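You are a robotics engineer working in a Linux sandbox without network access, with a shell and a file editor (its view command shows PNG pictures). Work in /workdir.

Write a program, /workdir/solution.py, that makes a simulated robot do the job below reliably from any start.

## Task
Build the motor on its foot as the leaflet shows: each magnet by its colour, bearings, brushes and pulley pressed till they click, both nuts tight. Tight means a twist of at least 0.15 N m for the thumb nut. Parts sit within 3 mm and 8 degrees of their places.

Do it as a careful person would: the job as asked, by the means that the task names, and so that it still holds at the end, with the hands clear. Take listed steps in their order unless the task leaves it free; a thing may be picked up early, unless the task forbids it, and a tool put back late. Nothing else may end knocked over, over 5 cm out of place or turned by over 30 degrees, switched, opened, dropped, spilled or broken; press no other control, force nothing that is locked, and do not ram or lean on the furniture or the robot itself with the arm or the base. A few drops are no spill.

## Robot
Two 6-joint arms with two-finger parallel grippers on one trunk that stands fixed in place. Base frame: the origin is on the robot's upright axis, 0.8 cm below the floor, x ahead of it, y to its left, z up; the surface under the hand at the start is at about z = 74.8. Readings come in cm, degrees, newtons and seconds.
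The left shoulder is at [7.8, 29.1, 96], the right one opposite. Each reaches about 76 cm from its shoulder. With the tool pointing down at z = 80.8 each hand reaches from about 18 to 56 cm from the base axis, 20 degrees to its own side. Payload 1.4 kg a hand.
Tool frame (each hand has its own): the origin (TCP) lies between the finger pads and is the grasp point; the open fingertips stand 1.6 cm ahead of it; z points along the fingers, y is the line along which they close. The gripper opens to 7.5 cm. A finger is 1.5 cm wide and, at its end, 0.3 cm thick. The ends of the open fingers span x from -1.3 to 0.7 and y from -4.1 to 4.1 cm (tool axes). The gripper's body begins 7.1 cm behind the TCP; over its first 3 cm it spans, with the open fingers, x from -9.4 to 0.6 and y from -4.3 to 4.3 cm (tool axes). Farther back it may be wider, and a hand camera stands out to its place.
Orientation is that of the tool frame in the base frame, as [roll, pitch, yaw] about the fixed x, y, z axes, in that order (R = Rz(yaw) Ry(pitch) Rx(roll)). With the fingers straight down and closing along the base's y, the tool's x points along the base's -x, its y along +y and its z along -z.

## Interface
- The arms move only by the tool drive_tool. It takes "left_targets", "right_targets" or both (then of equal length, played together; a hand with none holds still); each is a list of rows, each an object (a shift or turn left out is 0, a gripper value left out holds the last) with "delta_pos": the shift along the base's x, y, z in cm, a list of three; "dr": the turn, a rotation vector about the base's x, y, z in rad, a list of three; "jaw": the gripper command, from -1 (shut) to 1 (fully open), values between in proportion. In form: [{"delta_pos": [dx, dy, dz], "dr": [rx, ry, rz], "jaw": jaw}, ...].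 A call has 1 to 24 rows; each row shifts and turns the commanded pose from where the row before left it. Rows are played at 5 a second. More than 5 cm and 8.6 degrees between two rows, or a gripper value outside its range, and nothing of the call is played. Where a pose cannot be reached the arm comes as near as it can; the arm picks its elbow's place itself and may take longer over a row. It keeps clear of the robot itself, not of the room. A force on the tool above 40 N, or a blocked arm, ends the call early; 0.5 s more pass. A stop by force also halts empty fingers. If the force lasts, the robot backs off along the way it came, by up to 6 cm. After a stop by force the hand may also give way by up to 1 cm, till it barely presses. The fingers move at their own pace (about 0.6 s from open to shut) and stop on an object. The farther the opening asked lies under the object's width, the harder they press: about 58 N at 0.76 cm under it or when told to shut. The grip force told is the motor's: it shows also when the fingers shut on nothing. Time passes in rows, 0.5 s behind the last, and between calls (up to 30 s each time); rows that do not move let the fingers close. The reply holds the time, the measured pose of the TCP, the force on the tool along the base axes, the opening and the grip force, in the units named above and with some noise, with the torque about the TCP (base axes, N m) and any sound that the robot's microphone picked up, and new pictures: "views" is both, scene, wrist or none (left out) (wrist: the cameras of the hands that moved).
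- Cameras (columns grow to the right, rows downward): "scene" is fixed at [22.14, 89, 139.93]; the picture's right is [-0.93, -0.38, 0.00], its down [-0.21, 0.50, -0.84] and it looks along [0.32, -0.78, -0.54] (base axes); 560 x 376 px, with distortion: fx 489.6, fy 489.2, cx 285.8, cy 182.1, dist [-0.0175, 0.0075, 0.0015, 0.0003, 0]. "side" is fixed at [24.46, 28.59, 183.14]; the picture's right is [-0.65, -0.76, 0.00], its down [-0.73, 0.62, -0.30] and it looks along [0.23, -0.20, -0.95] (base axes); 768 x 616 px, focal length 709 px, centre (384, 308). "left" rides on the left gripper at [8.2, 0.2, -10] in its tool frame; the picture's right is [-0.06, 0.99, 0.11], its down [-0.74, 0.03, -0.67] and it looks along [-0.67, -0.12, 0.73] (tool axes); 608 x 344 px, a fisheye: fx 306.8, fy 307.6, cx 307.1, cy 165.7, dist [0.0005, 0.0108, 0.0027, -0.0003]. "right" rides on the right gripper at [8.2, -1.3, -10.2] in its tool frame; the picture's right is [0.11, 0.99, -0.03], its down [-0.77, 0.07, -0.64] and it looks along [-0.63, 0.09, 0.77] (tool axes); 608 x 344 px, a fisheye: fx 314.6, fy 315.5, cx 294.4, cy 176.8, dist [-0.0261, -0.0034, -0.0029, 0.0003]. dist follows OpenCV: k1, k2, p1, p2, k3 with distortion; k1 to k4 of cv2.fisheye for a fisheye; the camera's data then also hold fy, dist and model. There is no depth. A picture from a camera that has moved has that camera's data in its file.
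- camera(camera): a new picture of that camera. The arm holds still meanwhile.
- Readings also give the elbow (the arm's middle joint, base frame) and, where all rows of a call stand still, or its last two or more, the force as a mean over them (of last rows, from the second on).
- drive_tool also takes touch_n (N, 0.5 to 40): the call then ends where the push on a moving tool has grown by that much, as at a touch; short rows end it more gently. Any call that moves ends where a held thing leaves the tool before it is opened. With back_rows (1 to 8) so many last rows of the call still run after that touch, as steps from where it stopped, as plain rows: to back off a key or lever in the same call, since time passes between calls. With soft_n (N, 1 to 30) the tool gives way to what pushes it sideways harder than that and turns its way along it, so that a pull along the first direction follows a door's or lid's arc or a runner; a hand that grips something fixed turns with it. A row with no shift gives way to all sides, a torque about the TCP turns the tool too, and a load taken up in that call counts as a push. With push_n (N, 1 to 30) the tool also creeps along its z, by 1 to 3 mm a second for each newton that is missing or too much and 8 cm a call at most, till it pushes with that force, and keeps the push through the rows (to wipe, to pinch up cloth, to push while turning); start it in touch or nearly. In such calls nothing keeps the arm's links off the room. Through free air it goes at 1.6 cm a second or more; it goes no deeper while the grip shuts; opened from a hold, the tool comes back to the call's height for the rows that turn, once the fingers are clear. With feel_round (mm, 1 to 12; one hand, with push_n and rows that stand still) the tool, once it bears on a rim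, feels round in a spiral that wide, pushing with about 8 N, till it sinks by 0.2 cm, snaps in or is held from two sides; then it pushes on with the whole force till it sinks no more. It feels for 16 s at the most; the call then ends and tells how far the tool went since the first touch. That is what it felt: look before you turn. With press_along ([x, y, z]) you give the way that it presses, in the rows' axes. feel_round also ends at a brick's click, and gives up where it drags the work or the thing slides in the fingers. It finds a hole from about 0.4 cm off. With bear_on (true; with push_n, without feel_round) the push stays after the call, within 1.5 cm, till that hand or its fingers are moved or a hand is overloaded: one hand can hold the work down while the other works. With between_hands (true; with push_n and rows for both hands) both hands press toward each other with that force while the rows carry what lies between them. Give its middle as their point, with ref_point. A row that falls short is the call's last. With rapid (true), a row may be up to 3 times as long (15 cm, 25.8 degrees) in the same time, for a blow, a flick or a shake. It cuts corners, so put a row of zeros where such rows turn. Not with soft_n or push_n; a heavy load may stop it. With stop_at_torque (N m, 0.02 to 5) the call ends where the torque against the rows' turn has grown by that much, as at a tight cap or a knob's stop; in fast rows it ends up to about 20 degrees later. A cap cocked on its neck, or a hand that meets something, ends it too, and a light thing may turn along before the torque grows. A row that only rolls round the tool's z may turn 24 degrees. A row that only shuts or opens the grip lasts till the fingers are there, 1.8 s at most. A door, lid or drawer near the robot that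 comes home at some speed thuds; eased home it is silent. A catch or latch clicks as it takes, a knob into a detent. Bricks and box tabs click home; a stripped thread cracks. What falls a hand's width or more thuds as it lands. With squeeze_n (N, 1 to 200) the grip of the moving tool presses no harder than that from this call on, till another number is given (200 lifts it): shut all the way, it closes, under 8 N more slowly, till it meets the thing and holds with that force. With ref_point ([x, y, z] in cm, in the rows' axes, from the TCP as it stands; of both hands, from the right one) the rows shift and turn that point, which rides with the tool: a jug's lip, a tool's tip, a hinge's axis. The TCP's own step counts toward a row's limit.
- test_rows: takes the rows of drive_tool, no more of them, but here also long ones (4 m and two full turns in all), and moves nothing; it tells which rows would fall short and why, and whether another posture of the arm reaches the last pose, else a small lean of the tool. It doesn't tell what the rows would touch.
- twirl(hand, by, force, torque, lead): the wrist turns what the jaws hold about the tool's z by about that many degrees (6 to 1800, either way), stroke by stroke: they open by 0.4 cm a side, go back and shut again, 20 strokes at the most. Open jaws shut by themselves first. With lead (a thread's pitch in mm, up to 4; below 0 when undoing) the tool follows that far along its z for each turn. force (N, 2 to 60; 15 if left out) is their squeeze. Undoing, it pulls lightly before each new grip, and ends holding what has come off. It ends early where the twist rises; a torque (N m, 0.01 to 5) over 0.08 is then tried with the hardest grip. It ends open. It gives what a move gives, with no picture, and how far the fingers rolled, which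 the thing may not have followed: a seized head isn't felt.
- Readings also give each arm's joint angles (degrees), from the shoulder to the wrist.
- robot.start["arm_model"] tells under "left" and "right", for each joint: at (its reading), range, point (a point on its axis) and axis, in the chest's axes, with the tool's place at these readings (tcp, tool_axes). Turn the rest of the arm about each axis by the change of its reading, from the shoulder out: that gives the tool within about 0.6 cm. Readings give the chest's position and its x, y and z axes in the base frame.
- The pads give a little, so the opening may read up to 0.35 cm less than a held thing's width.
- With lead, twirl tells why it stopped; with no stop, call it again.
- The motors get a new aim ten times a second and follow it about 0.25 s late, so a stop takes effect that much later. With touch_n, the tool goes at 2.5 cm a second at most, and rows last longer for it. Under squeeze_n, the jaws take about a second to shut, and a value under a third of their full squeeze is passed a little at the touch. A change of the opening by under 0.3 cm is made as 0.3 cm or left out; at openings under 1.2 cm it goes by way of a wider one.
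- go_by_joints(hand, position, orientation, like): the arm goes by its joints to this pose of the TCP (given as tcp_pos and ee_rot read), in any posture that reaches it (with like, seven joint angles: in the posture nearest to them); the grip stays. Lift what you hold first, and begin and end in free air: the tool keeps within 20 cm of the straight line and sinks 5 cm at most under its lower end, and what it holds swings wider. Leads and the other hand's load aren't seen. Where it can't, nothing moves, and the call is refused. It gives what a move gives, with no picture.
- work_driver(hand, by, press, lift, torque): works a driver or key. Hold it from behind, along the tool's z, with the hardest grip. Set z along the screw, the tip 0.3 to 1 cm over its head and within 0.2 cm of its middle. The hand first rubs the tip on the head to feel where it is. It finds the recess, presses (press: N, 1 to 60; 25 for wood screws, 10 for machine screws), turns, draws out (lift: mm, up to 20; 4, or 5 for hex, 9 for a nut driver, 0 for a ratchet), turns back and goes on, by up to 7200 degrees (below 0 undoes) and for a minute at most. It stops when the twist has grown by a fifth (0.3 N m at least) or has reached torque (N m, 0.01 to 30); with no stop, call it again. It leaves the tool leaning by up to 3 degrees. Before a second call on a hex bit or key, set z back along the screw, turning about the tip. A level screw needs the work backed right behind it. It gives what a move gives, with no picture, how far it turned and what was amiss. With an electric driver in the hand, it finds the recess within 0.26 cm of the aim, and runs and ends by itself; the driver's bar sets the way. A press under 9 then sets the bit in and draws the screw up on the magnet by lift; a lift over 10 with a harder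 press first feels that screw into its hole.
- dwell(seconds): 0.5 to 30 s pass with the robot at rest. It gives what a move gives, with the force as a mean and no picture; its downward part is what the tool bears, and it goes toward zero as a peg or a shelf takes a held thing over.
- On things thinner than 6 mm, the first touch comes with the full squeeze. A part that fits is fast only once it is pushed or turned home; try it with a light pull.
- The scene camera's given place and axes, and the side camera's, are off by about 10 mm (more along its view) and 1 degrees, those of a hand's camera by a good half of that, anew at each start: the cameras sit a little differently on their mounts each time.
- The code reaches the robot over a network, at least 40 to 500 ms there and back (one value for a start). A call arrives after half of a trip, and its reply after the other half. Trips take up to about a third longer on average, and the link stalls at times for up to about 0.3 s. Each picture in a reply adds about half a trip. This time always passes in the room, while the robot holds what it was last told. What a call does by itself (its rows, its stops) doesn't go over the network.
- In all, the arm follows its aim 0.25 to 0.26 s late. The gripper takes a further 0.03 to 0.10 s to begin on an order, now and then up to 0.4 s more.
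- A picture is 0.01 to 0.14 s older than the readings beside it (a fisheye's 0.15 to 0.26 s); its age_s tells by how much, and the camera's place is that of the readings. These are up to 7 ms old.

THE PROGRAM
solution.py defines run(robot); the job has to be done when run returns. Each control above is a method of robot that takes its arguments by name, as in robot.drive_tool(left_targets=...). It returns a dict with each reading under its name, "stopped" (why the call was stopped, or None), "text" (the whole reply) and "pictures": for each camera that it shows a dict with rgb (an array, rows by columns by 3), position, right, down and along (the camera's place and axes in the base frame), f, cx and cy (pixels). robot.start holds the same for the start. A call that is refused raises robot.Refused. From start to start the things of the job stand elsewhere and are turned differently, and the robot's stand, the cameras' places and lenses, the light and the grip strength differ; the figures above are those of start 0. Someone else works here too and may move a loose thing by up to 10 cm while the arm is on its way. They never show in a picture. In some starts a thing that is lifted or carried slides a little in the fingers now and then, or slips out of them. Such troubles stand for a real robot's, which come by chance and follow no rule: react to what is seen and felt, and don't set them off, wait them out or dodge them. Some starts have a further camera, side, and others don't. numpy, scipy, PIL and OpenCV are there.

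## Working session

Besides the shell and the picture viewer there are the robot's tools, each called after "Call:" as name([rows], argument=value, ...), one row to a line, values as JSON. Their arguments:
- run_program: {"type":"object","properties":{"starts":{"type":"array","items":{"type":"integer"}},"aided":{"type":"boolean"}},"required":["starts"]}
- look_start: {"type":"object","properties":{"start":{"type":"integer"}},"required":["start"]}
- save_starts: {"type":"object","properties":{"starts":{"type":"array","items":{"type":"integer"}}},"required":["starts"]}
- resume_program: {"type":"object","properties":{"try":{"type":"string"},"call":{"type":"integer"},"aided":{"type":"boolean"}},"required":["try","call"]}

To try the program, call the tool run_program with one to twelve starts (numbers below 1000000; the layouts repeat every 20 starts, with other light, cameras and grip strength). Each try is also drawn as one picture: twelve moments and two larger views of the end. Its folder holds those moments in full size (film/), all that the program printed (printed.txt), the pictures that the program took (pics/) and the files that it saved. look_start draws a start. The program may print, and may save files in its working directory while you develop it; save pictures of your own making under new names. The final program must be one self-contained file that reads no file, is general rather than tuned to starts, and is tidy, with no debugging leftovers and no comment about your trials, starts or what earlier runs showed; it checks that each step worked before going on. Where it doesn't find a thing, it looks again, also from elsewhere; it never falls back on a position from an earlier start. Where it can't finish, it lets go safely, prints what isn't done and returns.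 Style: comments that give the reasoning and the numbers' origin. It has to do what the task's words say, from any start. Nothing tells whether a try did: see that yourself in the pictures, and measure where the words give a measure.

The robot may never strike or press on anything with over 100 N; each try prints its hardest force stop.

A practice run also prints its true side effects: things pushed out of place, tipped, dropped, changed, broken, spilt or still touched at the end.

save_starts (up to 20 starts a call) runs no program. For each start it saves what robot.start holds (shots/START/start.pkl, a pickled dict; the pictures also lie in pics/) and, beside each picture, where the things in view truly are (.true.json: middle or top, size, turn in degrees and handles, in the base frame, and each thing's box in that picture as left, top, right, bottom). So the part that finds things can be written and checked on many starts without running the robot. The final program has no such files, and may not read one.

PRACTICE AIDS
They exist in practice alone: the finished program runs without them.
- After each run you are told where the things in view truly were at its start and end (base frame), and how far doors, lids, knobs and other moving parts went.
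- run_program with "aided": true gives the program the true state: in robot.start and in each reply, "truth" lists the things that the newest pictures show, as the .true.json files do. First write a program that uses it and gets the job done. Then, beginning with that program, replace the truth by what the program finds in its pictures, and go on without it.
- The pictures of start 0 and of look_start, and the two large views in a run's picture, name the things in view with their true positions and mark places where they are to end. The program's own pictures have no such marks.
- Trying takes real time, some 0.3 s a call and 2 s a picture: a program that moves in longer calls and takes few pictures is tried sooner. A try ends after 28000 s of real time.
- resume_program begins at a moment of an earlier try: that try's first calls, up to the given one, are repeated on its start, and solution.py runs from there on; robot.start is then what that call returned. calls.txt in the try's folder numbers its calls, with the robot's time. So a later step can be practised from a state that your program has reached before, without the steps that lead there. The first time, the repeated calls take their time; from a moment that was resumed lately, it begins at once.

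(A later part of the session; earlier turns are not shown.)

```bash
cd /workdir && cat src/j_hands.py
```

```text
# ---------------------------------------------------------------- looking, picking and placing

# Postures whose pictures overlap and cover an arm's side of the table, with the fingers 15 cm or more above it.
SURVEY = np.array([[-35, 12, 92, 76, 90, 0], [-25, 42, 58, 70, 90, -80], [-10, 42, 58, 80, 110, 70], [0, 0, 110, 70, 90, 0],
                   [10, 42, 58, 75, 70, -70], [25, 45, 55, 60, 90, 0], [30, 42, 58, 75, 70, 85], [50, 25, 80, 75, 105, 90],
                   [50, 10, 95, 75, 90, 20]], float)
HAND_HEIGHT = 25.0                     # the hands start about this far above the table


class Worker:
    def __init__(self, robot):
        self.robot = robot
        self.arms = left, right = [Arm(robot, "left"), Arm(robot, "right")]
        left.other, right.other = right, left
        self.table = Table(left.reading[2, 3] - HAND_HEIGHT)
        self.room = Room(self.table)
        self.rng = np.random.default_rng(0)
        self.motor, self.keep_free, self.last_seen, self.flaws = [], [], [], []
        self.scale, self.turners, self.sway, self.block_drawn = None, {}, 1.5, False

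    def picture(self, arm):
        reply = self.robot.camera(camera=arm.side)
        return View(arm, reply["pictures"][arm.side])

    def look(self, arm):
        view = self.picture(arm)
        self.table.register(view)
        arm.believe(view.T @ inverse(arm.mount))
        return view

    def survey(self):
        views = []
        self.arms[1].follow([SURVEY[0]])
        for arm in self.arms:
            own = []
            for q in SURVEY:
                arm.follow([q], 4.0, jaw=0)
                own.append(self.picture(arm))
            arm.follow([HOME], 4.0, jaw=OPEN)
            own.append(self.picture(arm))
            find_mount(arm, own[::3])
            views += own
        for view in views:
            view.T = view.predicted()
        self.table.calibrate(self.arms, views)
        return views

    def sweep(self):
        """New views of the whole table, each from a little beside a posture of the survey."""
        views = []
        for arm in self.arms:
            self.park(arm.other)
            for q in SURVEY + self.rng.uniform(-1, 1, SURVEY.shape) * [7, 0, 0, 5, 5, 20]:
                with contextlib.suppress(Failure):
                    self.go(arm, q, 0)
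                    views.append(self.look(arm))
        return views

    def look_round(self, point):
        """Views of a point from above, from up to four different sides."""
        views = []
        for arm in self.arms * 2:
            q = outlooks(self.room, arm, point, self.rng, 24, 40)
            if len(q):
                eyes = unit((arm.kin.forward(q) @ arm.mount)[:, :3, 3] - point)
                alike = sum(np.exp(6 * eyes @ unit(view.T[:3, 3] - point) - 6) for view in views)
                with contextlib.suppress(Failure):
                    self.go(arm, q[(travel(arm, q) / 60 + 2 * alike - 2 * eyes[:, 2]).argmin()], OPEN)
                    views.append(self.look(arm))
        return views

    def missing(self):
        known = [body.kind for body in self.room.bodies]
        return [kind for kind, (_, count) in KIT.items() for _ in range(count - known.count(kind))]

    def forget(self, body):
        if body in self.room.without(*self.motor):
            self.room.bodies.remove(body)
            self.last_seen.append(np.r_[body.middle()[:2], self.table.z])

    def find_anew(self, body, *riders):
        """Looks from several sides for a loose body near where it is thought to be; its riders go along."""
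        views = self.look_round(body.middle())
        found = views and Finder(self.room, views, self.room.without(body, *riders), body.middle()).collect([body.kind], self.scale)
        if not found:
            self.forget(body)
            raise Failure(f"the {body.kind} isn't found again")
        say("anew", body.kind, difference(found[0].T, body.T) * [57, 57, 57, 1, 1, 1], found[0].merit, tr(body.kind))
        for each in (*riders, body):
            each.T = found[0].T @ inverse(body.T) @ each.T

    def review(self, views):
        """Forgets the loose things that views from near by don't show in their places."""
        for body in self.room.without(*self.motor, *(arm.held for arm in self.arms)):
            near = [view for view in views if np.linalg.norm(view.T[:3, 3] - body.middle()) < 45]
            fit = Fit([body.at(body.T)], near, on_table(2, 0.15), self.room.without(body))
            if fit.count > 25 and fit.support < 0.27:
                say("review: lost", body.kind, "%.2f" % fit.support, fit.count, body.middle(), tr(body.kind))
                self.forget(body)

    def take_stock(self, views, near=None):
        """Looks in views for what is missing: first the foot, which tells the kit's size, then the block, which may hold parts."""
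        if not views:
            return
        self.review(views)
        finder = Finder(self.room, views, self.room.bodies, near)
        if not self.motor:
            self.motor = finder.collect(["foot"], None)
            self.room.bodies += self.motor
        if self.motor:
            self.scale = self.motor[0].scale
            for wanted in ({"block"}, KIT.keys() - {"block"}):
                new = finder.collect([kind for kind in self.missing() if kind in wanted], self.scale)
                say("found", *[f"{b.kind[:5]}{b.middle()[:2].round(1)}{b.T[2,2]:.0f}/{b.merit:.2f}" for b in new])
                self.room.bodies += new
        self.room.map_unknown()

    def look_again(self):
        """Looks for missing parts where they were last seen, then in the block, then all over the table."""
        last_resorts = [body.middle() for body in self.room.bodies if body.kind == "block" and "brush" in self.missing()] + [None]
        for _ in range(8):
            if self.missing() and (self.last_seen or last_resorts):
                place = (self.last_seen or last_resorts).pop(0)
                say("LOOK AGAIN", self.missing(), place)
                self.take_stock(self.sweep() if place is None else self.look_round(place), place)
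        self.last_seen = []

    def headroom(self, arm, T, width, polite=False):
        """How far above pose T the hand is out from between things; if polite, it stays short of the other arm."""
        heights = np.array([0, 1.5, 3, 4.5, 6, 8, 10, 12])
        q, margins = arm.kin.solve([shifted(T, height * UP) for height in heights])
        balls = arm_balls(arm, q, width)
        apart = self.room.arm_gaps(arm, balls).min(1)
        count = max(np.cumprod((margins > 3) & ((apart >= min(apart[0], 0.5)) | (not polite))).sum(), 1)
        return heights[np.minimum(self.room.gaps(balls[:count], (arm.held,)).min(1), 1.8).argmax()]

    def go(self, arm, goal, jaw=None, polite=False):
        """Moves through free air to a tool pose or to joint angles. Unless it is polite, the other arm makes way for it."""
        width = arm.width if jaw is None else jaw
        rise = self.headroom(arm, arm.tool(), arm.width, polite)
        if rise:
            self.glide(arm, shifted(arm.tool(), rise * UP), step=1.5, polite=polite)
        T = goal if np.ndim(goal) == 2 else arm.kin.forward(goal)
        rise = self.headroom(arm, T, width, polite)
        q = arm.kin.solve([shifted(T, rise * UP), T])[0]
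        free = self.room.arm_gaps(arm, arm_balls(arm, q, width)).min() > 0.5
        corners = self.room.route(arm, q[0], width) if free else None
        if corners is None and not polite:
            self.park(arm.other)
            corners = self.room.route(arm, q[0], width)
        if corners is None:
            raise Failure(f"the {arm.side} arm finds no free way")
        if np.abs(q[0] - arm.q).max() > 20:
            arm.residue = np.zeros(6)
        stopped = arm.follow(corners, jaw=jaw) or rise and arm.follow(arm.line(shifted(T, 0.8 * rise * UP), T), 1.2)
        if stopped:
            raise Failure(f"the {arm.side} arm was stopped: {stopped}")

    def park(self, arm):
        if np.abs(arm.angles() - HOME).max() > 5:
            self.go(arm, HOME, polite=True)

    def glide(self, arm, *poses, step=0.7, polite=False, **options):
        """Moves along straight lines through tool poses. Returns why it stopped early, or None."""
        corners = arm.line(*poses)
        if not polite and self.room.arm_gaps(arm, arm_balls(arm, np.array(corners), arm.width)).min() < 0.5:
            self.park(arm.other)
        return arm.follow(corners, step, **options)

    def slide(self, arm, shift, step=1.0, **options):
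        return self.glide(arm, shifted(arm.tool(), shift), step=step, **options)

    def locate(self, arm, body, turn, shift):
        """Finds a body on the table anew. It lies at a known height, so a misfit in height is the camera's."""
        view = self.look(arm)
        bases = [spread((0, 0, k * turn), (k * shift, k * shift, 0.08)) for k in (1, 3)]
        fit = widening_fit([body], [view], bases, self.room.without(body), 0.4)
        body.T = shifted(body.T, -fit.twist[5] * UP)
        arm.believe(shifted(arm.tool(), -fit.twist[5] * UP))
        return fit

    def pinch(self, grasp):
        arm, body = grasp.arm, grasp.body
        T = body.T @ inverse(grasp.hold)
        rise = min(body.corners()[:, 2].max() - apply(T, TIP)[2], 2.5) + 1.8
        self.go(arm, shifted(T, rise * UP), grasp.opening)
        fit = self.locate(arm, body, 4, 0.3)
        say("pick", body.kind, arm.side, "lean %.0f open %.1f" % (lean(arm.tool()), grasp.opening), fit.twist[2:], "sup %.2f" % fit.support)
        if fit.support < 0.23 and fit.count > 15:                   # with fewer edge points it is hidden, and the fingers will tell
            self.forget(body)
            raise Failure(f"the {body.kind} isn't where it was")
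        T = body.T @ inverse(grasp.hold)
        self.glide(arm, shifted(T, (rise - 1.3) * UP), step=1.0)
        self.glide(arm, shifted(T, 0.2 * UP))
        fit = self.locate(arm, body, 1, 0.1)
        T = body.T @ inverse(grasp.hold)
        e0 = apply(T, TIP) - apply(arm.tool(), TIP)
        e1 = arm.trim(T)
        say("  refit", fit.twist[3:], "err", e0, e1)
        arm.grip(0)
        self.feel_hold(grasp)

    def scoop(self, body, block):
        """Takes a brush out of the block's round pocket and lays it on the table, or first brings it away from the wall."""
        headings, leans = (a.ravel() for a in np.meshgrid(np.arange(-180, 180, 4), np.arange(12, 49, 4)))

        def poses(depth):
            # This offset from the pocket's middle lets both edges of the tapered fingers meet its rim together.
            aside = compass(*headings) * (0.024 * leans - 0.42)[:, None]
            return downward(block.world([POCKET, 0, 2.4 - depth]) + aside + np.outer(0.6 * np.sin(np.radians(leans)), UP), headings, leans)

        self.find_anew(body)
        tools, across = poses(0.7), unit(np.cross(UP, body.T[:3, 2]))
        # Where the brush crosses the line between the fingers' deepest corners, and half its width there.
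        square = tools[:, :3, 1] @ across
        offsets, halves = (body.middle() - apply(tools, CORNER)) @ across / square, 0.59 * body.scale / np.abs(square)
        # For combing, the opened hand is tilted so that one finger reaches down by the wall and the other stays above the block.
        outs, combs = np.sign(offsets)[:, None] * tools[:, :3, 1], tools.copy()
        tilts = Rotation.from_rotvec(18 * np.cross(outs, UP), degrees=True)
        combs[:, :3, :3] = tilts.as_matrix() @ tools[:, :3, :3]
        combs = shifted(combs, apply(tools - combs, CORNER) + 0.85 * outs + 3.6 * tilts.apply(outs))
        by_wall = np.abs(offsets) > np.maximum(0.8 * body.scale - halves, 0.15)
        costs = np.array([rating(self.room, arm, tools, 2.2, block) + reach_cost(self.room, arm, poses(1.7))
                          + np.where(by_wall, rating(self.room, arm, combs, 7.2, block), 0) for arm in self.arms])
        # The fingers' wedge stands upright at a lean of about 24 degrees.
        costs += np.where(np.abs(square) > 0.6, np.abs(leans - 24) / 12 + 3 * np.abs(offsets) + 20 * halves, np.inf)
        if np.isinf(costs.min()):
            return self.rake(block)
        side, k = np.unravel_index(costs.argmin(), costs.shape)
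        arm, opening = self.arms[side], min(2 * halves[k] + 0.75, 2.05 * body.scale)
        say("scoop", arm.side, headings[k], leans[k], "square %.2f offset %.2f" % (square[k], offsets[k]), block.local(body.middle()))
        if by_wall[k]:
            return self.comb(arm, block, inverse(block.T) @ combs[k], np.sign(offsets[k]), halves[k])
        self.go(arm, poses(-2.5)[k], opening)
        for depth in (-0.3, 0.6):
            self.locate(arm, block, 1.5, 0.2)
            T = shifted(poses(depth)[k], np.clip(offsets[k], -0.1, 0.1) * tools[k, :3, 1])
            self.glide(arm, T, free=depth < 0)
            e = arm.trim(T, across=0.08, along=0.25)
        self.land(arm)
        say("  at", e, block.local(apply(arm.tool(), CORNER)))
        arm.wiggle(0.2)
        # The fingers go deeper as they close.
        for width in (opening, opening - 0.32):
            arm.play([arm.command] * 2, jaw=width)
            self.land(arm)
            say("  at", arm.width, block.local(apply(arm.tool(), CORNER)))
        self.views = [self.picture(arm)]
        snap(self, "scoop")
        arm.grip(0)
        self.locate(arm, block, 2, 0.3)
        body.T = shifted(body.T, block.world([POCKET, 0, 1.0]) - body.middle())
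        self.feel_hold(Grasp(arm, body, None, 1.18 * body.scale, opening, np.sign(square[k]) * across @ body.T[:3, :3]))
        self.lift(arm)
        self.set_down(arm, self.stops(body))

    def comb(self, arm, block, T, side, half):
        """From pose T in the block's axes, a finger goes down by the pocket's wall and sweeps in to `half` from the middle."""
        self.go(arm, shifted(block.T @ T, 3 * UP), 7.2)
        for rise in (1.0, 0.0):
            self.locate(arm, block, 1.5, 0.2)
            self.glide(arm, shifted(block.T @ T, rise * UP))
        e = arm.trim(block.T @ T, CORNER - [0, 3.6 * side, 0], along=0.2)
        # Its pad meets the wall about 1.66 from the middle, and pushes the block on by a millimetre or two.
        wall = 7.2 - 2.1 * (1.66 * block.scale + 0.15 - 0.85)
        arm.play([arm.command] * 2, jaw=wall)
        self.land(arm, CORNER - [0, wall / 2 * side, 0])
        say("  comb", e, arm.width, block.local(apply(arm.tool(), CORNER - [0, wall / 2 * side, 0])))
        self.views = [self.picture(arm)]
        snap(self, "comb")
        for share in (1 / 3, 2 / 3, 1):
            arm.play([arm.command], jaw=wall + 2.1 * share * (1.66 * block.scale - 0.3 - half))
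        self.views = [self.picture(arm)]
        snap(self, "comb")
        arm.grip()
        self.slide(arm, 2.5 * UP)
        self.locate(arm, block, 2, 0.3)

    def rake(self, body):
        """Draws a thing nearer with the shut fingertips over its far edge: rolled on its side, a hand reaches 6 cm farther than it pinches."""
        arm = min(self.arms, key=lambda arm: np.linalg.norm(body.middle() - arm.kin.base))
        out = unit((body.middle() - arm.kin.base) * [1, 1, 0])
        # The block has to stay within 5 cm of its place.
        pull = -out * (3.0 * (not self.block_drawn) if body.kind == "block" else 7.5)
        section = np.array([far * out + high * UP for far in np.arange(0, 8, 0.1) for high in np.arange(0, 6, 0.1)])
        edge = max(section[body.distance(body.middle() + section) < 0.05], key=lambda point: point @ (out + 1.5 * UP), default=0 * UP)
        stretched = downward(0, np.full(15, signed_angle(np.eye(3)[0], out, UP)), np.arange(27, 70, 3))
        tools = np.vstack([spun(T) for T in stretched])
        tools = shifted(tools, edge + 0.6 * out - apply(tools, CORNER))[tools[:, 2, 0] < 0]
        costs = sum(rating(self.room, arm, shifted(tools, body.middle() + share * pull), 0.0, body) for share in (0, 0.5, 1)) + 10 * tools[:, 2, 2]
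        if np.isinf(costs.min()) or not pull.any():
            self.forget(body)
            raise Failure(f"the {body.kind} is out of reach")
        T, riders = tools[costs.argmin()], [other for other in self.room.without(body) if self.bearer(other) is body]
        track = np.array([body_balls(body) + np.r_[share * pull, 0.8] for share in np.linspace(0, 1, 8)])
        blockers = in_the_way([other for other in self.loose() if other not in (body, *riders)], track)
        if blockers and len(self.keep_free) < 2:
            return self.put_aside(blockers, np.vstack(track))
        self.go(arm, shifted(T, body.middle() + 2 * UP), 0)
        self.locate(arm, body, 4, 0.3)
        self.glide(arm, shifted(T, body.middle() + 0.3 * UP))
        arm.trim(shifted(T, body.middle() + 0.3 * UP), along=0.3)
        self.land(arm)
        say("rake", body.kind, arm.side, T[2, 2], arm.q, apply(arm.tool(), CORNER) - body.middle(), tr(body.kind))
        arm.play([arm.q] * 3, push=-2 * UP)
        self.slide(arm, pull, 0.4, free=False)
        say("  raked", apply(arm.tool(), CORNER) - body.middle())
        arm.grip()
        self.slide(arm, 3 * UP)
        self.block_drawn |= body.kind == "block"
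        for each in (body, *riders):
            each.T = shifted(each.T, pull)
        self.find_anew(body, *riders)

    def feel_hold(self, grasp):
        """Checks what the shut fingers hold."""
        arm, body = grasp.arm, grasp.body
        skew, tips = signed_angle(body.T[:3, :3] @ grasp.way, arm.tool()[:3, 1], UP), apply(arm.tool(), TIP)
        body.T = pose(about(UP, skew), tips) @ shifted(body.T, -tips)
        fit = self.locate(arm, body, 3 + 0.2 * abs(skew), 0.15 + 0.005 * abs(skew))
        say("  width", arm.width, "%.2f" % grasp.width, "skew %.0f moved" % skew, fit.twist[2:], "sup %.2f" % fit.support)
        if abs(arm.width + 0.15 - grasp.width) > 0.45:
            arm.grip(min(arm.width + 0.6, OPEN))
            self.slide(arm, 3 * UP)
            self.forget(body)
            raise Failure(f"the fingers missed the {body.kind}")
        arm.held, arm.hold, arm.grasp = body, inverse(arm.tool()) @ body.T, grasp._replace(width=arm.width + 0.15)

    def lift(self, arm):
        weight = WEIGHTS.get(arm.held.kind, 0.1) * self.scale ** 3
        arm.expect_weight(0.4 * weight)
        self.slide(arm, 3 * UP, push=weight * UP)

    def let_go(self, arm, spare, rise):
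        arm.held.T, arm.held = arm.tool() @ arm.hold, None
        arm.grip(min(arm.grasp.width + spare, OPEN))
        self.slide(arm, rise * UP)

    def best_goal(self, arm, goals, extra=0.0, rise=0.0):
        """Of several poses, the one in which the part is best set down as it now sits in the fingers."""
        tools = goals @ inverse(arm.hold)
        for lift in (0.1, 0.4, 1.0):
            costs = rating(self.room, arm, shifted(tools, lift * UP), arm.grasp.opening, arm.held, rise) + extra
            if np.isfinite(costs.min(initial=np.inf)):
                return goals[costs.argmin()]
        raise Failure(f"the {arm.held.kind} can't be set down as it is held")

    def set_down(self, arm, goals, extra=0.0):
        body = arm.held
        try:
            goal = self.best_goal(arm, goals, extra)
        except Failure:
            goal = self.best_goal(arm, *self.rough_stops(arm))
            say("ROUGH STOP")
        self.go(arm, shifted(goal @ inverse(arm.hold), 2 * UP))
        self.measure_hold(arm, [self.look(arm)])
        T = goal @ inverse(arm.hold)
        self.glide(arm, shifted(T, 0.5 * UP))
        self.land(arm)
        say("  down", difference(arm.tool(), T) * [57, 57, 57, 1, 1, 1])
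        self.let_go(arm, arm.grasp.opening - arm.grasp.width, max(3.5, body.corners()[:, 2].max() - apply(T, TIP)[2]))
        body.T = resting(body, self.table.z)
        fit = self.locate(arm, body, 4, 0.4)
        say("  rests", fit.twist[2:], "sup %.2f" % fit.support, tr(body.kind))
        if fit.support < 0.23:
            self.forget(body)
            raise Failure(f"the {body.kind} didn't stay where it was set down")

    def lower(self, arm, depth, point=TIP):
        """Lowers the hand by the shoulder alone, so that no other joint breaks loose."""
        turn = depth / -arm.sinking(point)[2]
        return arm.play([arm.q + [0, arm.band(arm.q)[1] + turn * share, 0, 0, 0, 0] for share in np.linspace(0, 1, 7)])

    def land(self, arm, point=TIP):
        """Lowers the hand, half a centimetre at a time, till something bears it."""
        for _ in range(5):
            before, turn = apply(arm.tool(), point)[2], 0.5 / -arm.sinking(point)[2]
            start = max(arm.command[1], arm.q[1] + arm.band(arm.q)[1])
            arm.play([np.r_[arm.q[0], start + turn * share, arm.q[2:]] for share in (0.3, 0.7, 1)])
            if before - apply(arm.tool(), point)[2] < 0.2:
                break

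    def measure_hold(self, arm, views):
        """Finds how the part sits in the fingers: it can turn about their closing line and slide between the pads."""
        body = arm.held
        body.T = arm.tool() @ arm.hold
        basis = np.kron(np.eye(2), arm.tool()[:3, :3]) @ spread((0.7, 2.5, 0.7), (0.15, 0.05, 0.15))
        fit = widening_fit([body], views, (basis, 3 * basis), self.room.without(body), 0.38, pivot=apply(arm.tool(), TIP))
        before, arm.hold = arm.hold, inverse(arm.tool()) @ body.T
        say("  weight %.1f" % arm.push[2], "hold change", difference(arm.hold, before) * [57, 57, 57, 1, 1, 1], "sup %.2f" % fit.support, fit.count, np.sqrt(np.diag(fit.doubt)) * [57, 57, 57, 10, 10, 10])
        return fit

    def free_spots(self, body, count=6):
        """Places on the table that an arm reaches easily, with the most room round them; some lie between the arms."""
        spots = np.array([[x, y, self.table.z] for x in range(30, 54, 2) for y in range(-36, 37, 2)], float)
        room = np.min([other.distance(spots + 0.5 * UP) - 0.4 * np.ptp(other.corners()[:, 2]) for other in self.room.without(body)], 0)
        reach = np.array([np.linalg.norm((spots - arm.kin.base)[:, :2], axis=1) for arm in self.arms])
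        costs = 10 / np.maximum(room - 0.6 * body.shape.radius, 0.01) + np.clip(reach.max(0) - 52, 0, 10) / 6
        costs += np.maximum(np.abs(reach.min(0) - 40) - 5, 0)
        for balls in self.keep_free:
            low = balls[balls[:, 2] - balls[:, 3] < body.corners()[:, 2].max() + 2]
            if len(low):
                costs[(cdist(spots[:, :2], low[:, :2]) - low[:, 3]).min(1) < body.shape.radius + 1.5] = np.inf
        found = []
        while len(found) < count and costs.min() < 12:
            found.append(spots[costs.argmin()])
            costs[np.linalg.norm(spots - found[-1], axis=1) < 7] = np.inf
        return found

    def stops(self, body):
        """Poses in which the body can be laid down for a change of grasp."""
        faces = [resting(body, self.table.z)]
        if body.kind not in ("brush", "armature") and not upright(body):
            # Set on its end a little askew, a squat part rights itself; that spares the hand some of the quarter turn.
            faces += [pose(about([1, 0, 0], tilt)) for tilt in (-5, 5, 175, 185)[:4 if either_end(body) else 2]]
        return self.placings(body, faces)

    def rough_stops(self, arm):
        """Poses in which the held part touches the table anyhow, and what it costs that it has to tip from there to rest."""
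        body = arm.held
        faces = downward(0, np.zeros(9), np.arange(-15, 46, 7.5)) @ arm.hold
        poses = self.placings(body, faces)
        tips = [10 * np.linalg.norm(difference(resting(body.at(T), 0.0), T)[:3]) for T in faces]
        return poses, np.resize(np.repeat(tips, 12), len(poses))

    def placings(self, body, faces):
        centred = [shifted(T, -body.at(T).middle() * [1, 1, 0]) for T in faces]
        centred = [grounded(body.at(T), 0.0) for T in centred]
        return np.reshape([spun(pose(None, spot), 12) @ T for spot in self.free_spots(body) for T in centred], (-1, 4, 4))

    def fetch(self, body, goals, rise, liking):
        """Takes a body so that it can be set into one of the goal poses, changing the grasp on the table if need be."""
        for _ in range(7):
            if either_end(body) and body.T[2, 2] < -0.7:
                body.T = reversed_pose(body, body.T)
            ends = np.vstack([goals, reversed_pose(body, goals)]) if either_end(body) and not upright(body) else goals
            t0 = time.time()
            try:
                plan = Transfer(self.room, self.arms, body, ends, self.stops(body), liking, rise, self.rng)
            except Failure:
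                self.get_at(body)
                continue
            say("fetch", body.kind, "hops", len(plan.best_way()) // 2, "cost %.1f" % plan.onward[0], "%.1fs" % (time.time() - t0))
            arm = plan.grasp.arm
            self.pinch(plan.grasp)
            self.lift(arm)
            if not plan.direct:
                self.set_down(arm, plan.ends, plan.end_costs)
                continue
            if either_end(body) and plan.goal[2, 2] < -0.7:
                arm.hold, body.T = reversed_pose(body, arm.hold), reversed_pose(body, body.T)
            return arm
        raise Failure(f"the {body.kind} can't be brought into a good grasp")

    def bearer(self, body):
        """The block, if a body is in it."""
        blocks = (block for block in self.room.without(body) if block.kind == "block")
        return next((block for block in blocks if (np.abs(block.local(body.middle())[:2]) < block.shape.box[1, :2]).all()), None)

    def get_at(self, body):
        """Helps where no plain grasp is found."""
        block, poses = self.bearer(body), trial_grasps(body, body.corners()[:, 2].min(), self.rng, 3000)[0]
        if block and np.linalg.norm(block.local(body.middle()) - [POCKET, 0, 1]) < 1.5:
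            self.scoop(body, block)
        elif any(np.isfinite(reach_cost(self.room, arm, poses)).sum() > 3 for arm in self.arms):
            self.make_room(body)
        else:
            self.rake(block or body)

    def loose(self):
        return [body for body in self.room.without(*self.motor) if body.kind in PINCHES]

    def put_aside(self, bodies, balls):
        """Moves loose parts to where they don't touch the balls."""
        self.keep_free.append(balls)
        try:
            for body in sorted(bodies, key=lambda body: body.T[0, 3]):
                goals = self.stops(body)
                if is_round(body):
                    goals = goals[goals[:, 2, 2] > 0.7]            # on its side it would roll off
                self.set_down(self.fetch(body, goals, 0.0, any_lean), goals)
        finally:
            self.keep_free.pop()

    def make_room(self, body):
        """Clears away the fewest parts that keep an arm from a body."""
        movable, options = [other for other in self.loose() if other is not body], []
        for arm in self.arms:
            poses, rows = trial_grasps(body, body.corners()[:, 2].min(), self.rng, 3000)
            chosen = self.rng.permutation(np.flatnonzero(np.isfinite(reach_cost(self.room, arm, poses))))[:60]
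            for T, width in zip(poses[chosen], rows[chosen, 0]):
                balls = swollen(arm, arm_balls(arm, arm.kin.solve(T)[0], min(width + 1, OPEN)))
                if self.room.gaps(balls, (body, *movable)).min() > 0:
                    options.append(([other for other in movable if (other.distance(balls[:, :3]) - balls[:, 3]).min() < 0.3], balls))
        if not options or len(self.keep_free) > 2:
            raise Failure(f"no hand can get at the {body.kind}")
        say("make room", body.kind, [b.kind for b in min(options, key=lambda option: len(option[0]))[0]])
        self.put_aside(*min(options, key=lambda option: len(option[0])))
```

```bash
cd /workdir && cat src/k_fitter.py src/i_find.py
```

```text
# ---------------------------------------------------------------- guiding a part to its place

class Fitter(Worker):
    def tie(self, view):
        """Fits the motor's edges in a view, within what is doubtful of the view's own pose."""
        copies, lever = [body.at(body.T) for body in self.motor], np.eye(6)
        lever[3:, :3] = np.cross(np.eye(3), view.T[:3, 3] - copies[0].middle())
        doubt = lever @ np.linalg.inv(view.information) @ lever.T * 4 + spread(0.1, 0.04) ** 2
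        return Fit(copies, [view], np.linalg.cholesky(doubt), self.room.without(*self.motor), 3 - view.sure, not view.sure, zoom=0.0)

    def look_at_motor(self, arm, shaken=0.0):
        """A view whose pose is tied to the motor's edges, so that errors of the table's map drop out.

        If the hand may have shaken the motor by some cm, or its edges are missed, the motor is first found anew.
        """
        view = self.look(arm)
        fit = self.tie(view)
        if view.sure and (shaken or fit.support < 0.27):
            bases = [on_table(8 * shift, shift) for shift in (max(shaken, 0.05), 0.35, 1.2)]
            wide = widening_fit(self.motor, [view], bases, self.room.without(*self.motor), 0.3)
            if np.abs(wide.twist * [6, 6, 6, 1, 1, 1]).max() > 0.1 or wide.support < 0.27:
                say("  motor moved", wide.twist[2:5] * [57, 1, 1], "sup %.2f %.2f" % (fit.support, wide.support), wide.count, view.patches)
            fit = self.tie(view)
        if fit.support < 0.17 and fit.count > 60:
            self.views = [view]
            snap(self, "lost")
            raise Failure("the motor isn't where it was")
        view.T, view.fit = inverse(fit.change) @ view.T, fit
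        arm.believe(view.T @ inverse(arm.mount))
        return view

    def find_motor(self):
        """Finds the foot anew, with all that is on it, and measures the kit's size from close by."""
        foot, others = self.motor[0], self.room.without(*self.motor)
        views = self.look_round(foot.T[:3, 3])
        if not views:
            raise Failure("there is no room to look at the motor")
        for found in Finder(self.room, views, others, foot.T[:3, 3]).collect(["foot"], self.scale):
            # Once parts hide its coloured marks, the foot looks the same after half a turn.
            flipped = len(self.motor) > 2 and found.T[:3, 0] @ foot.T[:3, 0] < 0
            change = found.T @ pose(about(UP, 180 * flipped)) @ inverse(foot.T)
            for body in self.motor:
                body.T = change @ body.T
        fit = Fit(self.motor, views, on_table(2, 0.2), others)
        say("motor at", foot.T[:2, 3], "%.0f" % signed_angle(np.eye(3)[0], foot.T[:3, 0], UP), "sup %.2f size %.3f %.3f" % (fit.support, self.scale, fit.size), tr("foot"))
        if fit.support < 0.25:
            raise Failure("the motor isn't found")
        if len(self.motor) == 1:
            self.scale *= fit.size
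            for body in self.room.bodies:
                body.scale = self.scale

    def watch(self, arm, bodies, point, known, reach):
        """A view that adds to the known ones. Should it put the motor elsewhere, these go along."""
        before = self.motor[0].T
        for q in best_outlooks(self.room, arm, bodies, point, known, self.rng, reach)[:8]:
            with contextlib.suppress(Failure):
                if q is not None:
                    self.go(arm, q, OPEN, polite=True)
                break
        new = self.look_at_motor(arm)
        for view in known:
            view.T = self.motor[0].T @ inverse(before) @ view.T
            if view.arm is not arm:
                view.arm.believe(view.T @ inverse(view.arm.mount))
        return new

    def aim(self, arm, goal, point, care):
        """Sets the held part so that the shoulder alone lowers it to the pose goal(). Returns how high above that it is."""
        inside, tilt = apply(arm.hold, point), 1.0 if arm.held.shape.radius > 4 else 2.0
        for patience in (0.8, 1.1, 1.4, 1.8, 2.4, np.inf):
            T = goal()
            if is_round(arm.held):
                T = T @ pose(about(UP, signed_angle(T[:3, 0], arm.held.T[:3, 0], T[:3, 2])))
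            T, way = T @ inverse(arm.hold), arm.sinking(inside) / arm.sinking(inside)[2]
            miss, askew = apply(arm.tool(), inside) - apply(T, inside), np.degrees(difference(arm.tool(), T)[:3])
            height, before = miss[2], arm.q
            if max(np.linalg.norm(miss - way * height) / care, np.linalg.norm(askew) / tilt, abs(height - 0.5) / 0.2) < patience:
                break
            if height < 0.15 or np.linalg.norm(miss - way * 0.45) > 0.5:
                self.glide(arm, shifted(T, 1.3 * UP), shifted(T, 0.5 * way), free=height > 0.15)
            else:
                arm.trim(shifted(T, way * np.clip(height, 0.35, 0.6)), inside, across=care, along=0.2, tilt=tilt, tries=2)
            if arm.q is before:
                break
            self.look_at_motor(arm)
        say("  aimed", patience, miss - way * height, "h %.2f" % height, askew)
        return height

    def sight(self, arm, target, point):
        """Measures, with both cameras, the held part and the loose part that it is to go onto."""
        body, reach = arm.held, max(3.0, arm.held.shape.radius)
        views, loose = [self.look_at_motor(arm, 0.05)], [body] + [target] * (target.kind == "armature" and self.sway > 0.3)
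        for _ in range(2):
            views.append(self.watch(arm.other, [body, target], apply(body.T, point), views, reach))
            vague = max(np.linalg.inv(insights(self.room, views, each, apply(body.T, point), reach))[:2, :2].trace() for each in loose) ** 0.5
            say("  vague %.3f" % vague)
            if vague < 0.08:
                break
        if target.kind == "armature":
            if self.sway < 1:
                target.T = pose(None, self.motor[0].world([0, 0, self.motor[0].local(target.T[:3, 3])[2]]))
            basis = spread((self.sway, self.sway, 0), (0.02 * self.sway, 0.02 * self.sway, 0.05))
            fit = Fit([target], views, basis, self.room.without(target), rounds=4, pivot=target.T[:3, 3])
            say("  armature", fit.twist * [57, 57, 57, 1, 1, 1], "sup %.2f" % fit.support, target.T[:2, 2] * 57)
        self.measure_hold(arm, views)
        self.views = views

    def offer(self, arm, gate, target, point=(0, 0, 0), care=0.04, beyond=0.7):
        """Measures and aims the held part above the pose gate(), and lowers it to some cm beyond that."""
        self.glide(arm, *(shifted(gate() @ inverse(arm.hold), height * UP) for height in (1.3, 0.7)))
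        self.sight(arm, target, point)
        self.lower(arm, self.aim(arm, gate, point, care) + beyond, apply(arm.hold, point))

    def enter(self, arm, gate, target, depth, seat=None):
        """Leads the held part into an opening, and on to a seat if there is one; gate() is its pose at the mouth."""
        def is_in():
            self.look_at_motor(arm, 0.1)
            sunk = gate()[:3, 3] - arm.held.T[:3, 3]
            say("  enter", shift, "at", -sunk)
            return sunk[2] > depth and np.linalg.norm(sunk[:2]) < 0.6

        for shift in ((0, 0), (0, 0), (0.09, 0), (-0.09, 0), (0, 0.09), (0, -0.09)):
            self.offer(arm, lambda: shifted(gate(), [*shift, 0]), target)
            snap(self, arm.held.kind)
            if not is_in():
                arm.wiggle()
                if not is_in():
                    continue
            if seat is None or self.sink(arm, seat) < 0.5:
                return
        raise Failure(f"the {arm.held.kind} doesn't go in")

    def sink(self, arm, seat):
        """Slides the held part down its guide to a pose; returns how far above that it ends."""
        for binding in (False, True, True):
            self.slide(arm, (seat[2, 3] - arm.held.T[2, 3] - 0.25) * UP, 0.5, free=False)
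            if binding:
                arm.wiggle()
            self.look_at_motor(arm, 0.1)
            height = arm.held.T[2, 3] - seat[2, 3]
            say("  sunk to", arm.held.T[:3, 3] - seat[:3, 3])
            if height < 0.25:
                break
        return height

    def bear_down(self, arm, point, most=32):
        """Pushes down, harder and harder, at a point of the tool till something snaps home."""
        arm.push_point, touch, clicks = point, arm.q, arm.clicks
        before = apply(arm.tool(), point)
        try:
            for force in range(5, most + 1, 3):
                if arm.play([touch] * 3, push=-force * UP) or arm.clicks > clicks:
                    break
            say("  press", force, arm.force, apply(arm.tool(), point) - before)
            arm.grip()
        finally:
            arm.push_point = TIP

    def press(self, body, height, opening):
        """Presses down on a part's top with the fingertips till something clicks."""
        tools = downward(body.world([0, 0, height]), np.arange(-180, 180, 5))
        costs = np.array([rating(self.room, arm, tools, opening, body) + travel(arm, arm.kin.solve(tools)[0]) / 10 for arm in self.arms])
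        if np.isinf(costs.min()):
            raise Failure(f"no hand can press the {body.kind}")
        side, k = np.unravel_index(costs.argmin(), costs.shape)
        arm, T = self.arms[side], tools[k]
        if travel(arm, arm.kin.solve(T)[0]) > 8:
            self.go(arm, shifted(T, 1.5 * UP), opening)
        arm.grip(opening)
        self.glide(arm, shifted(T, 1.3 * UP), shifted(T, 0.5 * UP))
        self.look_at_motor(arm)
        way = arm.sinking(TIP) / arm.sinking(TIP)[2]
        arm.trim(shifted(T, 0.4 * way), across=0.07, along=0.2)
        self.lower(arm, (arm.tool() - T)[2, 3] + 0.3)
        say("  touch at", apply(arm.tool(), TIP) - apply(T, TIP))
        self.bear_down(arm, TIP)
        self.slide(arm, 2 * UP)

    def click_home(self, body, seat, clicks, height, opening):
        """Presses on a part that stands in its seat's mouth till there are more clicks, and counts it to the motor."""
        body.T = shifted(seat(), 0.15 * UP)
        for _ in range(3):
            if self.clicks() <= clicks:
                self.press(body, height, opening)
        if self.clicks() <= clicks:
            raise Failure(f"the {body.kind} doesn't click")
        body.T = seat()
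        self.motor.append(body)

    def clicks(self):
        return sum(arm.clicks for arm in self.arms)

    def verify(self, arm, body, seat):
        """Sees with both cameras that a part which was let go sits in its place, and counts it to the motor."""
        for fresh in (False, True):
            body.T, views = seat, []
            for each in (arm, arm.other):
                views.append(self.watch(each, [body], body.middle(), views, body.shape.radius) if fresh else self.look_at_motor(each))
            fit = widening_fit([body], views, (spread(1.5, 0.12), spread(5, 0.5)), self.room.without(body), 0.3)
            miss = fit.twist @ np.kron(np.eye(2), seat[:3, :3])
            self.views = views
            snap(self, "done" + body.kind)
            say("CHECK", body.kind, miss * [57, 57, 57, 1, 1, 1], "sup %.2f" % fit.support, fit.count, tr(body.kind))
            if fit.support > 0.2 and np.linalg.norm(miss[3:]) < 0.3 and np.linalg.norm(miss[:3 - is_round(body)]) < math.radians(8):
                # The can and the shield have less play in their seats than the measurement has.
                body.T = seat if body.kind in ("can", "shield") else body.T
                self.motor.append(body)
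                return
        if fit.support < 0.25:
            self.forget(body)
        raise Failure(f"the {body.kind} doesn't sit in its place")


# ---------------------------------------------------------------- finding the parts

# Mean and spread of each material's log brightness, red over green and green over blue, all against the table's.
COLOURS = {
    "dark": ((-0.6, 0.12, -0.21), (0.4, 0.07, 0.08)), "steel": ((-0.35, 0.1, -0.13), (0.42, 0.09, 0.08)),
    "light": ((0.25, 0.11, -0.22), (0.28, 0.06, 0.06)), "cream": ((0.22, 0.14, -0.11), (0.28, 0.05, 0.06)),
    "red": ((-0.65, 1.1, -0.13), (0.35, 0.27, 0.18)), "blue": ((-0.25, -0.36, -0.75), (0.32, 0.16, 0.18)),
    "brass": ((-0.15, 0.3, 0.48), (0.38, 0.08, 0.18)), "yellow": ((0.2, 0.3, 0.9), (0.36, 0.1, 0.25)),
    "copper": ((-0.4, 0.75, 0.4), (0.4, 0.18, 0.28)), "orange": ((0.0, 0.44, 0.02), (0.3, 0.13, 0.1)),
    "wood": ((0.0, 0.34, 0.18), (0.4, 0.06, 0.09))}
CHANNEL = {name: k for k, name in enumerate(COLOURS)}
# The colour that gives a part away, and how many there are.
KIT = {"foot": ("dark", 1), "block": ("wood", 1), "can": ("steel", 1), "armature": ("copper", 1), "shield": ("light", 1),
       "fan": ("cream", 1), "red magnet": ("red", 1), "blue magnet": ("blue", 1), "pulley": ("dark", 1),
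       "bearing": ("orange", 2), "nut": ("brass", 2), "brush": ("yellow", 2), "spacer": ("brass", 1)}

SURE, LIKELY = 0.47, 0.36              # ratings of a match, from 0 to 1; by chance things reach some 0.3


def likeness(misses):
    """Near 1 within two spreads, and a half at 2.8."""
    return 1 / (1 + ((misses ** 2).sum(-1) / 8) ** 3)


def faces(kind):
    """The ways in which a part may lie, each with the turns about the upright that look different."""
    up, over, side, back, edge = (about(axis, turn) for axis, turn in [([1, 0, 0], a) for a in (0, 180, 90, -90)] + [([0, 1, 0], 90)])
    full, half = range(0, 360, 15), range(0, 180, 15)
    return {"foot": [(up, half), (up, full[12:])], "block": [(up, half), (up, full[12:])], "shield": [(up, half), (over, half)],
            "magnet": [(side, half), (up, full), (back, half)], "brush": [(side, full), (edge, full), (up, half[::2]), (over, half[::2])],
            "armature": [(up, [0]), (about([1, 0, 0], 68), full), (about([1, 0, 0], 108), full)], "fan": [(up, [0, 15, 30]), (over, [0])],
            "nut": [(up, [0]), (over, [0]), (side, full[::2])]}.get(kind.split()[-1], [(up, [0]), (side, half)])


class Finder:
    """Looks for parts in registered views: colour suggests places, the outline picks the pose, the edges confirm it."""
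    CELL = 4                           # map cells to a cell of the search

    def __init__(self, room, views, known, near=None):
        self.table, self.views, self.known, self.near = room.table, views, [], near
        self.rejected = []
        self.cells = self.table.points(np.stack(np.meshgrid(*(np.arange(0, n, self.CELL) for n in MAP_SIZE)), -1) + 1.5)
        self.free = {view: self.unblocked(view) for view in views}
        self.maps = [self.materials(view) for view in views]
        self.votes = {height: [self.voters(view, height) for view in views] for height in (0.6, 1.8, 5.0)}
        # Parts lie in gaps of the bare table that are less than 16 cm wide; the leaflet and the room are wider.
        bare = np.pad((self.table.weight[::self.CELL, ::self.CELL] > 0).astype(np.uint8), 20)
        bare = cv2.morphologyEx(bare, cv2.MORPH_OPEN, disc(2))
        self.on_table = cv2.morphologyEx(bare, cv2.MORPH_CLOSE, disc(16))[20:-20, 20:-20]
        if near is not None:
            self.on_table &= np.linalg.norm(self.cells - near, axis=-1) < 16
        for body in known:
            self.explain(body)

    def unblocked(self, view):
        """1 where a view shows neither its own hand nor the other arm."""
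        free, other, (tool, width) = view.free, view.arm.other, view.other_hand
        balls = arm_balls(other, other.kin.solve(tool)[0], width, loaded=False)
        for offset, uv, radius in zip(balls[:, :3] - view.T[:3, 3], view.project(balls[:, :3]), balls[:, 3]):
            if unit(offset) @ view.T[:3, 2] > 0.2:
                cv2.circle(free, tuple(map(int, uv)), int((1.25 * radius + 0.3) * view.lens.focal[0] / np.linalg.norm(offset)), 0, -1)
        return free

    def materials(self, view):
        """For each pixel, in 255ths, how like each material it is, and last how unlike the table."""
        logs = np.log(blur(view.rgb.astype(np.float32), 0.6) + 8)
        tint = tints(logs) - self.table.tint[view.arm.side]
        bare = (np.abs(tint[..., 0]) < 0.06) * (np.abs(tint[..., 1]) < 0.2) * self.free[view]
        light, share = (cv2.resize(blur(cv2.resize(a.astype(np.float32), None, fx=1 / 8, fy=1 / 8, interpolation=cv2.INTER_AREA), 6), a.shape[::-1])
                        for a in (bare * logs[..., 1], bare))
        bright = logs[..., 1] - (light + 0.01 * light.sum() / (share.sum() + 1e-6)) / (share + 0.01)
        colour = np.dstack([bright, tint @ np.linalg.inv([[-0.4, 1], [0.6, 0.3]])]).astype(np.float32)
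        # The table's grain is redder than its ground, and shadows make it darker.
        thing = 1 - likeness((np.dstack([bright, tint]) - [-0.06, 0, 0.06]) / [0.13, 0.028, 0.075])
        layers = [likeness((colour - np.float32(mean)) / np.float32(width)) * thing for mean, width in COLOURS.values()]
        for metal in ("steel", "brass", "copper"):
            layers[CHANNEL[metal]] = np.maximum(layers[CHANNEL[metal]], np.clip(5 * bright - 1.1, 0, 0.5))       # it may glare
        return (255 * np.array([*layers, thing]) * self.free[view]).astype(np.uint8)

    def pixels(self, view, points):
        uv = view.project(points).round().astype(np.int32)
        return np.clip(uv[..., 1], 0, view.lens.shape[0] - 1), np.clip(uv[..., 0], 0, view.lens.shape[1] - 1)

    def voters(self, view, height):
        pixels = self.pixels(view, self.cells + height * UP)
        return pixels, self.free[view][pixels] / (1 + (np.linalg.norm(self.cells - view.T[:3, 3], axis=-1) / 45) ** 6).astype(np.float32)

    def explain(self, body):
        """Takes a body's own pixels out of the search."""
        self.known.append(body)
        own = [CHANNEL[prism.colour] for prism in body.shape.prisms]
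        for view, maps in zip(self.views, self.maps):
            mask = np.zeros(view.lens.shape, np.uint8)
            if unit(body.middle() - view.T[:3, 3]) @ view.T[:3, 2] > 0.3:
                for prism in body.shape.prisms:
                    cv2.fillConvexPoly(mask, cv2.convexHull(view.project(body.world(prism.corners())).round().astype(np.int32)), 1)
                rows, columns = cv2.dilate(mask, disc(2)).nonzero()
                maps[:, rows, columns] = maps[:, rows, columns] * (1 - maps[own][:, rows, columns].max(0) / 255)
                maps[-1, rows, columns] = 0

    def places(self, kind, count):
        """Points on the table where most views show a patch of the part's colour and size."""
        channel, radius = CHANNEL[KIT[kind][0]], np.sort(np.ptp(SHAPES[kind].box, axis=0))[1] / 2 * GRID / self.CELL
        merit = np.zeros(self.cells.shape[:2], np.float32)
        for votes in (votes for height, votes in self.votes.items() if height < SHAPES[kind].box[1, 2]):
            share = sum(maps[channel][pixels] * weight for maps, (pixels, weight) in zip(self.maps, votes)) / (sum(w for _, w in votes) + 0.1)
            share = (share / 255) ** 2 * self.on_table
            merit = np.maximum(merit, blur(share, 0.5 * radius) - blur(share, 1.3 * radius + 1))
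        found = []
        while len(found) < count and merit.max() > (0.2 * found[0][0] if found else 0.005):
            found.append((merit.max(), self.cells.reshape(-1, 3)[merit.argmax()]))
            merit[np.linalg.norm(self.cells - found[-1][1], axis=-1) < radius * self.CELL / GRID + 1] = 0
        return [place for _, place in found] + ([] if self.near is None else [self.near])

    def witnesses(self, body, count=3):
        """The views that show a place best."""
        points = body.corners()[::3] * 0.7 + 0.3 * body.middle()
        merits = [unhidden(view, points, self.known).mean() / ((view.T[:3, 3] - body.middle()) ** 2).sum() for view in self.views]
        return [k for k in np.argsort(merits)[:-count - 1:-1] if merits[k] > 0.25 * max(merits)]

    def overlap(self, body, which, shifts):
        """For each shift of the body, the share that its outline and colours have in common with what is seen there."""
        common, joint, size = np.zeros(len(shifts)), np.full(len(shifts), 5.0), 26
        for k in which:
            view, maps, eye = self.views[k], self.maps[k], self.views[k].T[:3, 3]
            axes = np.linalg.svd((body.middle() - eye)[None])[2][1:]
            steps = np.linspace(-1, 1, size) * (np.abs((body.corners() - body.middle()) @ axes.T).max() * 1.25 + 0.25)
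            points = body.middle() + np.stack(np.meshgrid(steps, steps), -1).reshape(-1, 2) @ axes
            rays = unit(points - eye)
            depths = body.entries(eye, rays)
            inside = np.isfinite(depths.min(0))
            points[inside] = eye + rays[inside] * depths.min(0)[inside, None]
            outside = cv2.distanceTransform((~inside).reshape(size, size).astype(np.uint8), cv2.DIST_L2, 3).ravel()
            seen = unhidden(view, points, self.known)
            channels = np.array([CHANNEL[prism.colour] for prism in body.shape.prisms])[depths.argmin(0)[inside & seen]]
            own, round_about = (self.pixels(view, points[chosen & seen] + shifts[:, None]) for chosen in (inside, (outside > 0) & (outside < 3.2)))
            within, beyond = (maps[(np.unique(channels)[:, None, None], *pixels)].max(0, initial=0) for pixels in (own, round_about))
            common += (0.8 * maps[(channels, *own)] + 0.2 * within).sum(1) / 255
            joint += len(channels) + (0.7 * beyond + 0.3 * maps[-1][round_about]).sum(1) / 255
        return common / joint

    def guesses(self, kind, scale, place):
        """For each face that the part may lie on, its likeliest pose near a place, with the overlap and the views."""
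        reach = 0.35 * SHAPES[kind].radius + 0.5
        shifts = np.array(list(itertools.product(*[np.linspace(-reach, reach, 11)] * 2, [0])))
        for face, turns in faces(kind):
            trials, which = [], None
            for turn in turns:
                body = Body(kind, pose(about(UP, turn) @ face), scale)
                body.T = shifted(grounded(body, place[2]), (place - body.middle()) * [1, 1, 0])
                which = which or self.witnesses(body)
                shares = self.overlap(body, which, shifts)
                trials.append((shares.max(), body.at(shifted(body.T, shifts[shares.argmax()])), which))
            yield max(trials, key=lambda trial: trial[0])

    def confirm(self, body, which, sizing=False):
        """Fits a guess to the edges, and rates it by both outline and edges."""
        views = [self.views[k] for k in which]
        basis = on_table(0 if is_round(body) and upright(body) else 7, 0.12 + 0.05 * body.shape.radius)
        for _ in range(3 * sizing):
            body.scale *= Fit([body], views, basis, self.known, zoom=0.04).size
        fit = Fit([body], views, basis, self.known, rounds=4, zoom=0.015)
        body.info = (self.overlap(body, which, np.zeros((1, 3)))[0], fit.support)
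        # A true part shows a third of its edges or more. Its plain underside has few that could be missed, so it has to fit better.
        return math.sqrt(body.info[0] * fit.support) * min(3 * fit.support, 1) * (0.8 if body.T[2, 2] < -0.7 else 1)

    def fits_in(self, body):
        inner = 0.8 * body.corners() + 0.2 * body.middle()
        return all(other.distance(inner).min() > -0.15 and np.linalg.norm(other.middle() - body.middle()) > 1.2 for other in self.known)

    def search(self, kind, scale, count):
        """Likely parts of a kind, as pairs of rating and body. Without a scale, their size is measured too."""
        places, found = self.places(kind, count + 4), []
        for block in (body for body in self.known if body.kind == "block" and body.T[2, 2] > 0 and kind == "brush"):
            places = [block.world([POCKET, 0, 0.6]), *(block.world([x, 0, 0.8]) for x in SLOTS), *(p for p in places if block.distance(p[None])[0] > 0.3)]
        for place in places:
            guesses = list(self.guesses(kind, scale or 1.0, place))
            least = max(0.7 * max(share for share, _, _ in guesses), 0.2)
            rated = [(self.confirm(body, which, not scale), body) for share, body, which in guesses if share > least]
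            found += sorted((pair for pair in rated if self.fits_in(pair[1])), key=lambda pair: pair[0])[-1:]
            if sum(merit > 0.55 for merit, _ in found) >= count:
                break
        return found

    def collect(self, wanted, scale, ratings=(SURE, LIKELY)):
        """Finds what it can of a list of kinds. Where two kinds claim one place, the better match has it."""
        wanted, found = list(wanted), []
        for least in ratings:
            rated = [pair for kind in dict.fromkeys(wanted) for pair in self.search(kind, scale, wanted.count(kind))]
            for merit, body in sorted(rated, key=lambda pair: -pair[0]):
                if merit > least and body.kind in wanted and self.fits_in(body):
                    wanted.remove(body.kind)
                    found.append(body)
                    self.explain(body)
                    body.merit = merit
                elif self.fits_in(body):
                    self.rejected.append((merit, body))
        return found
```

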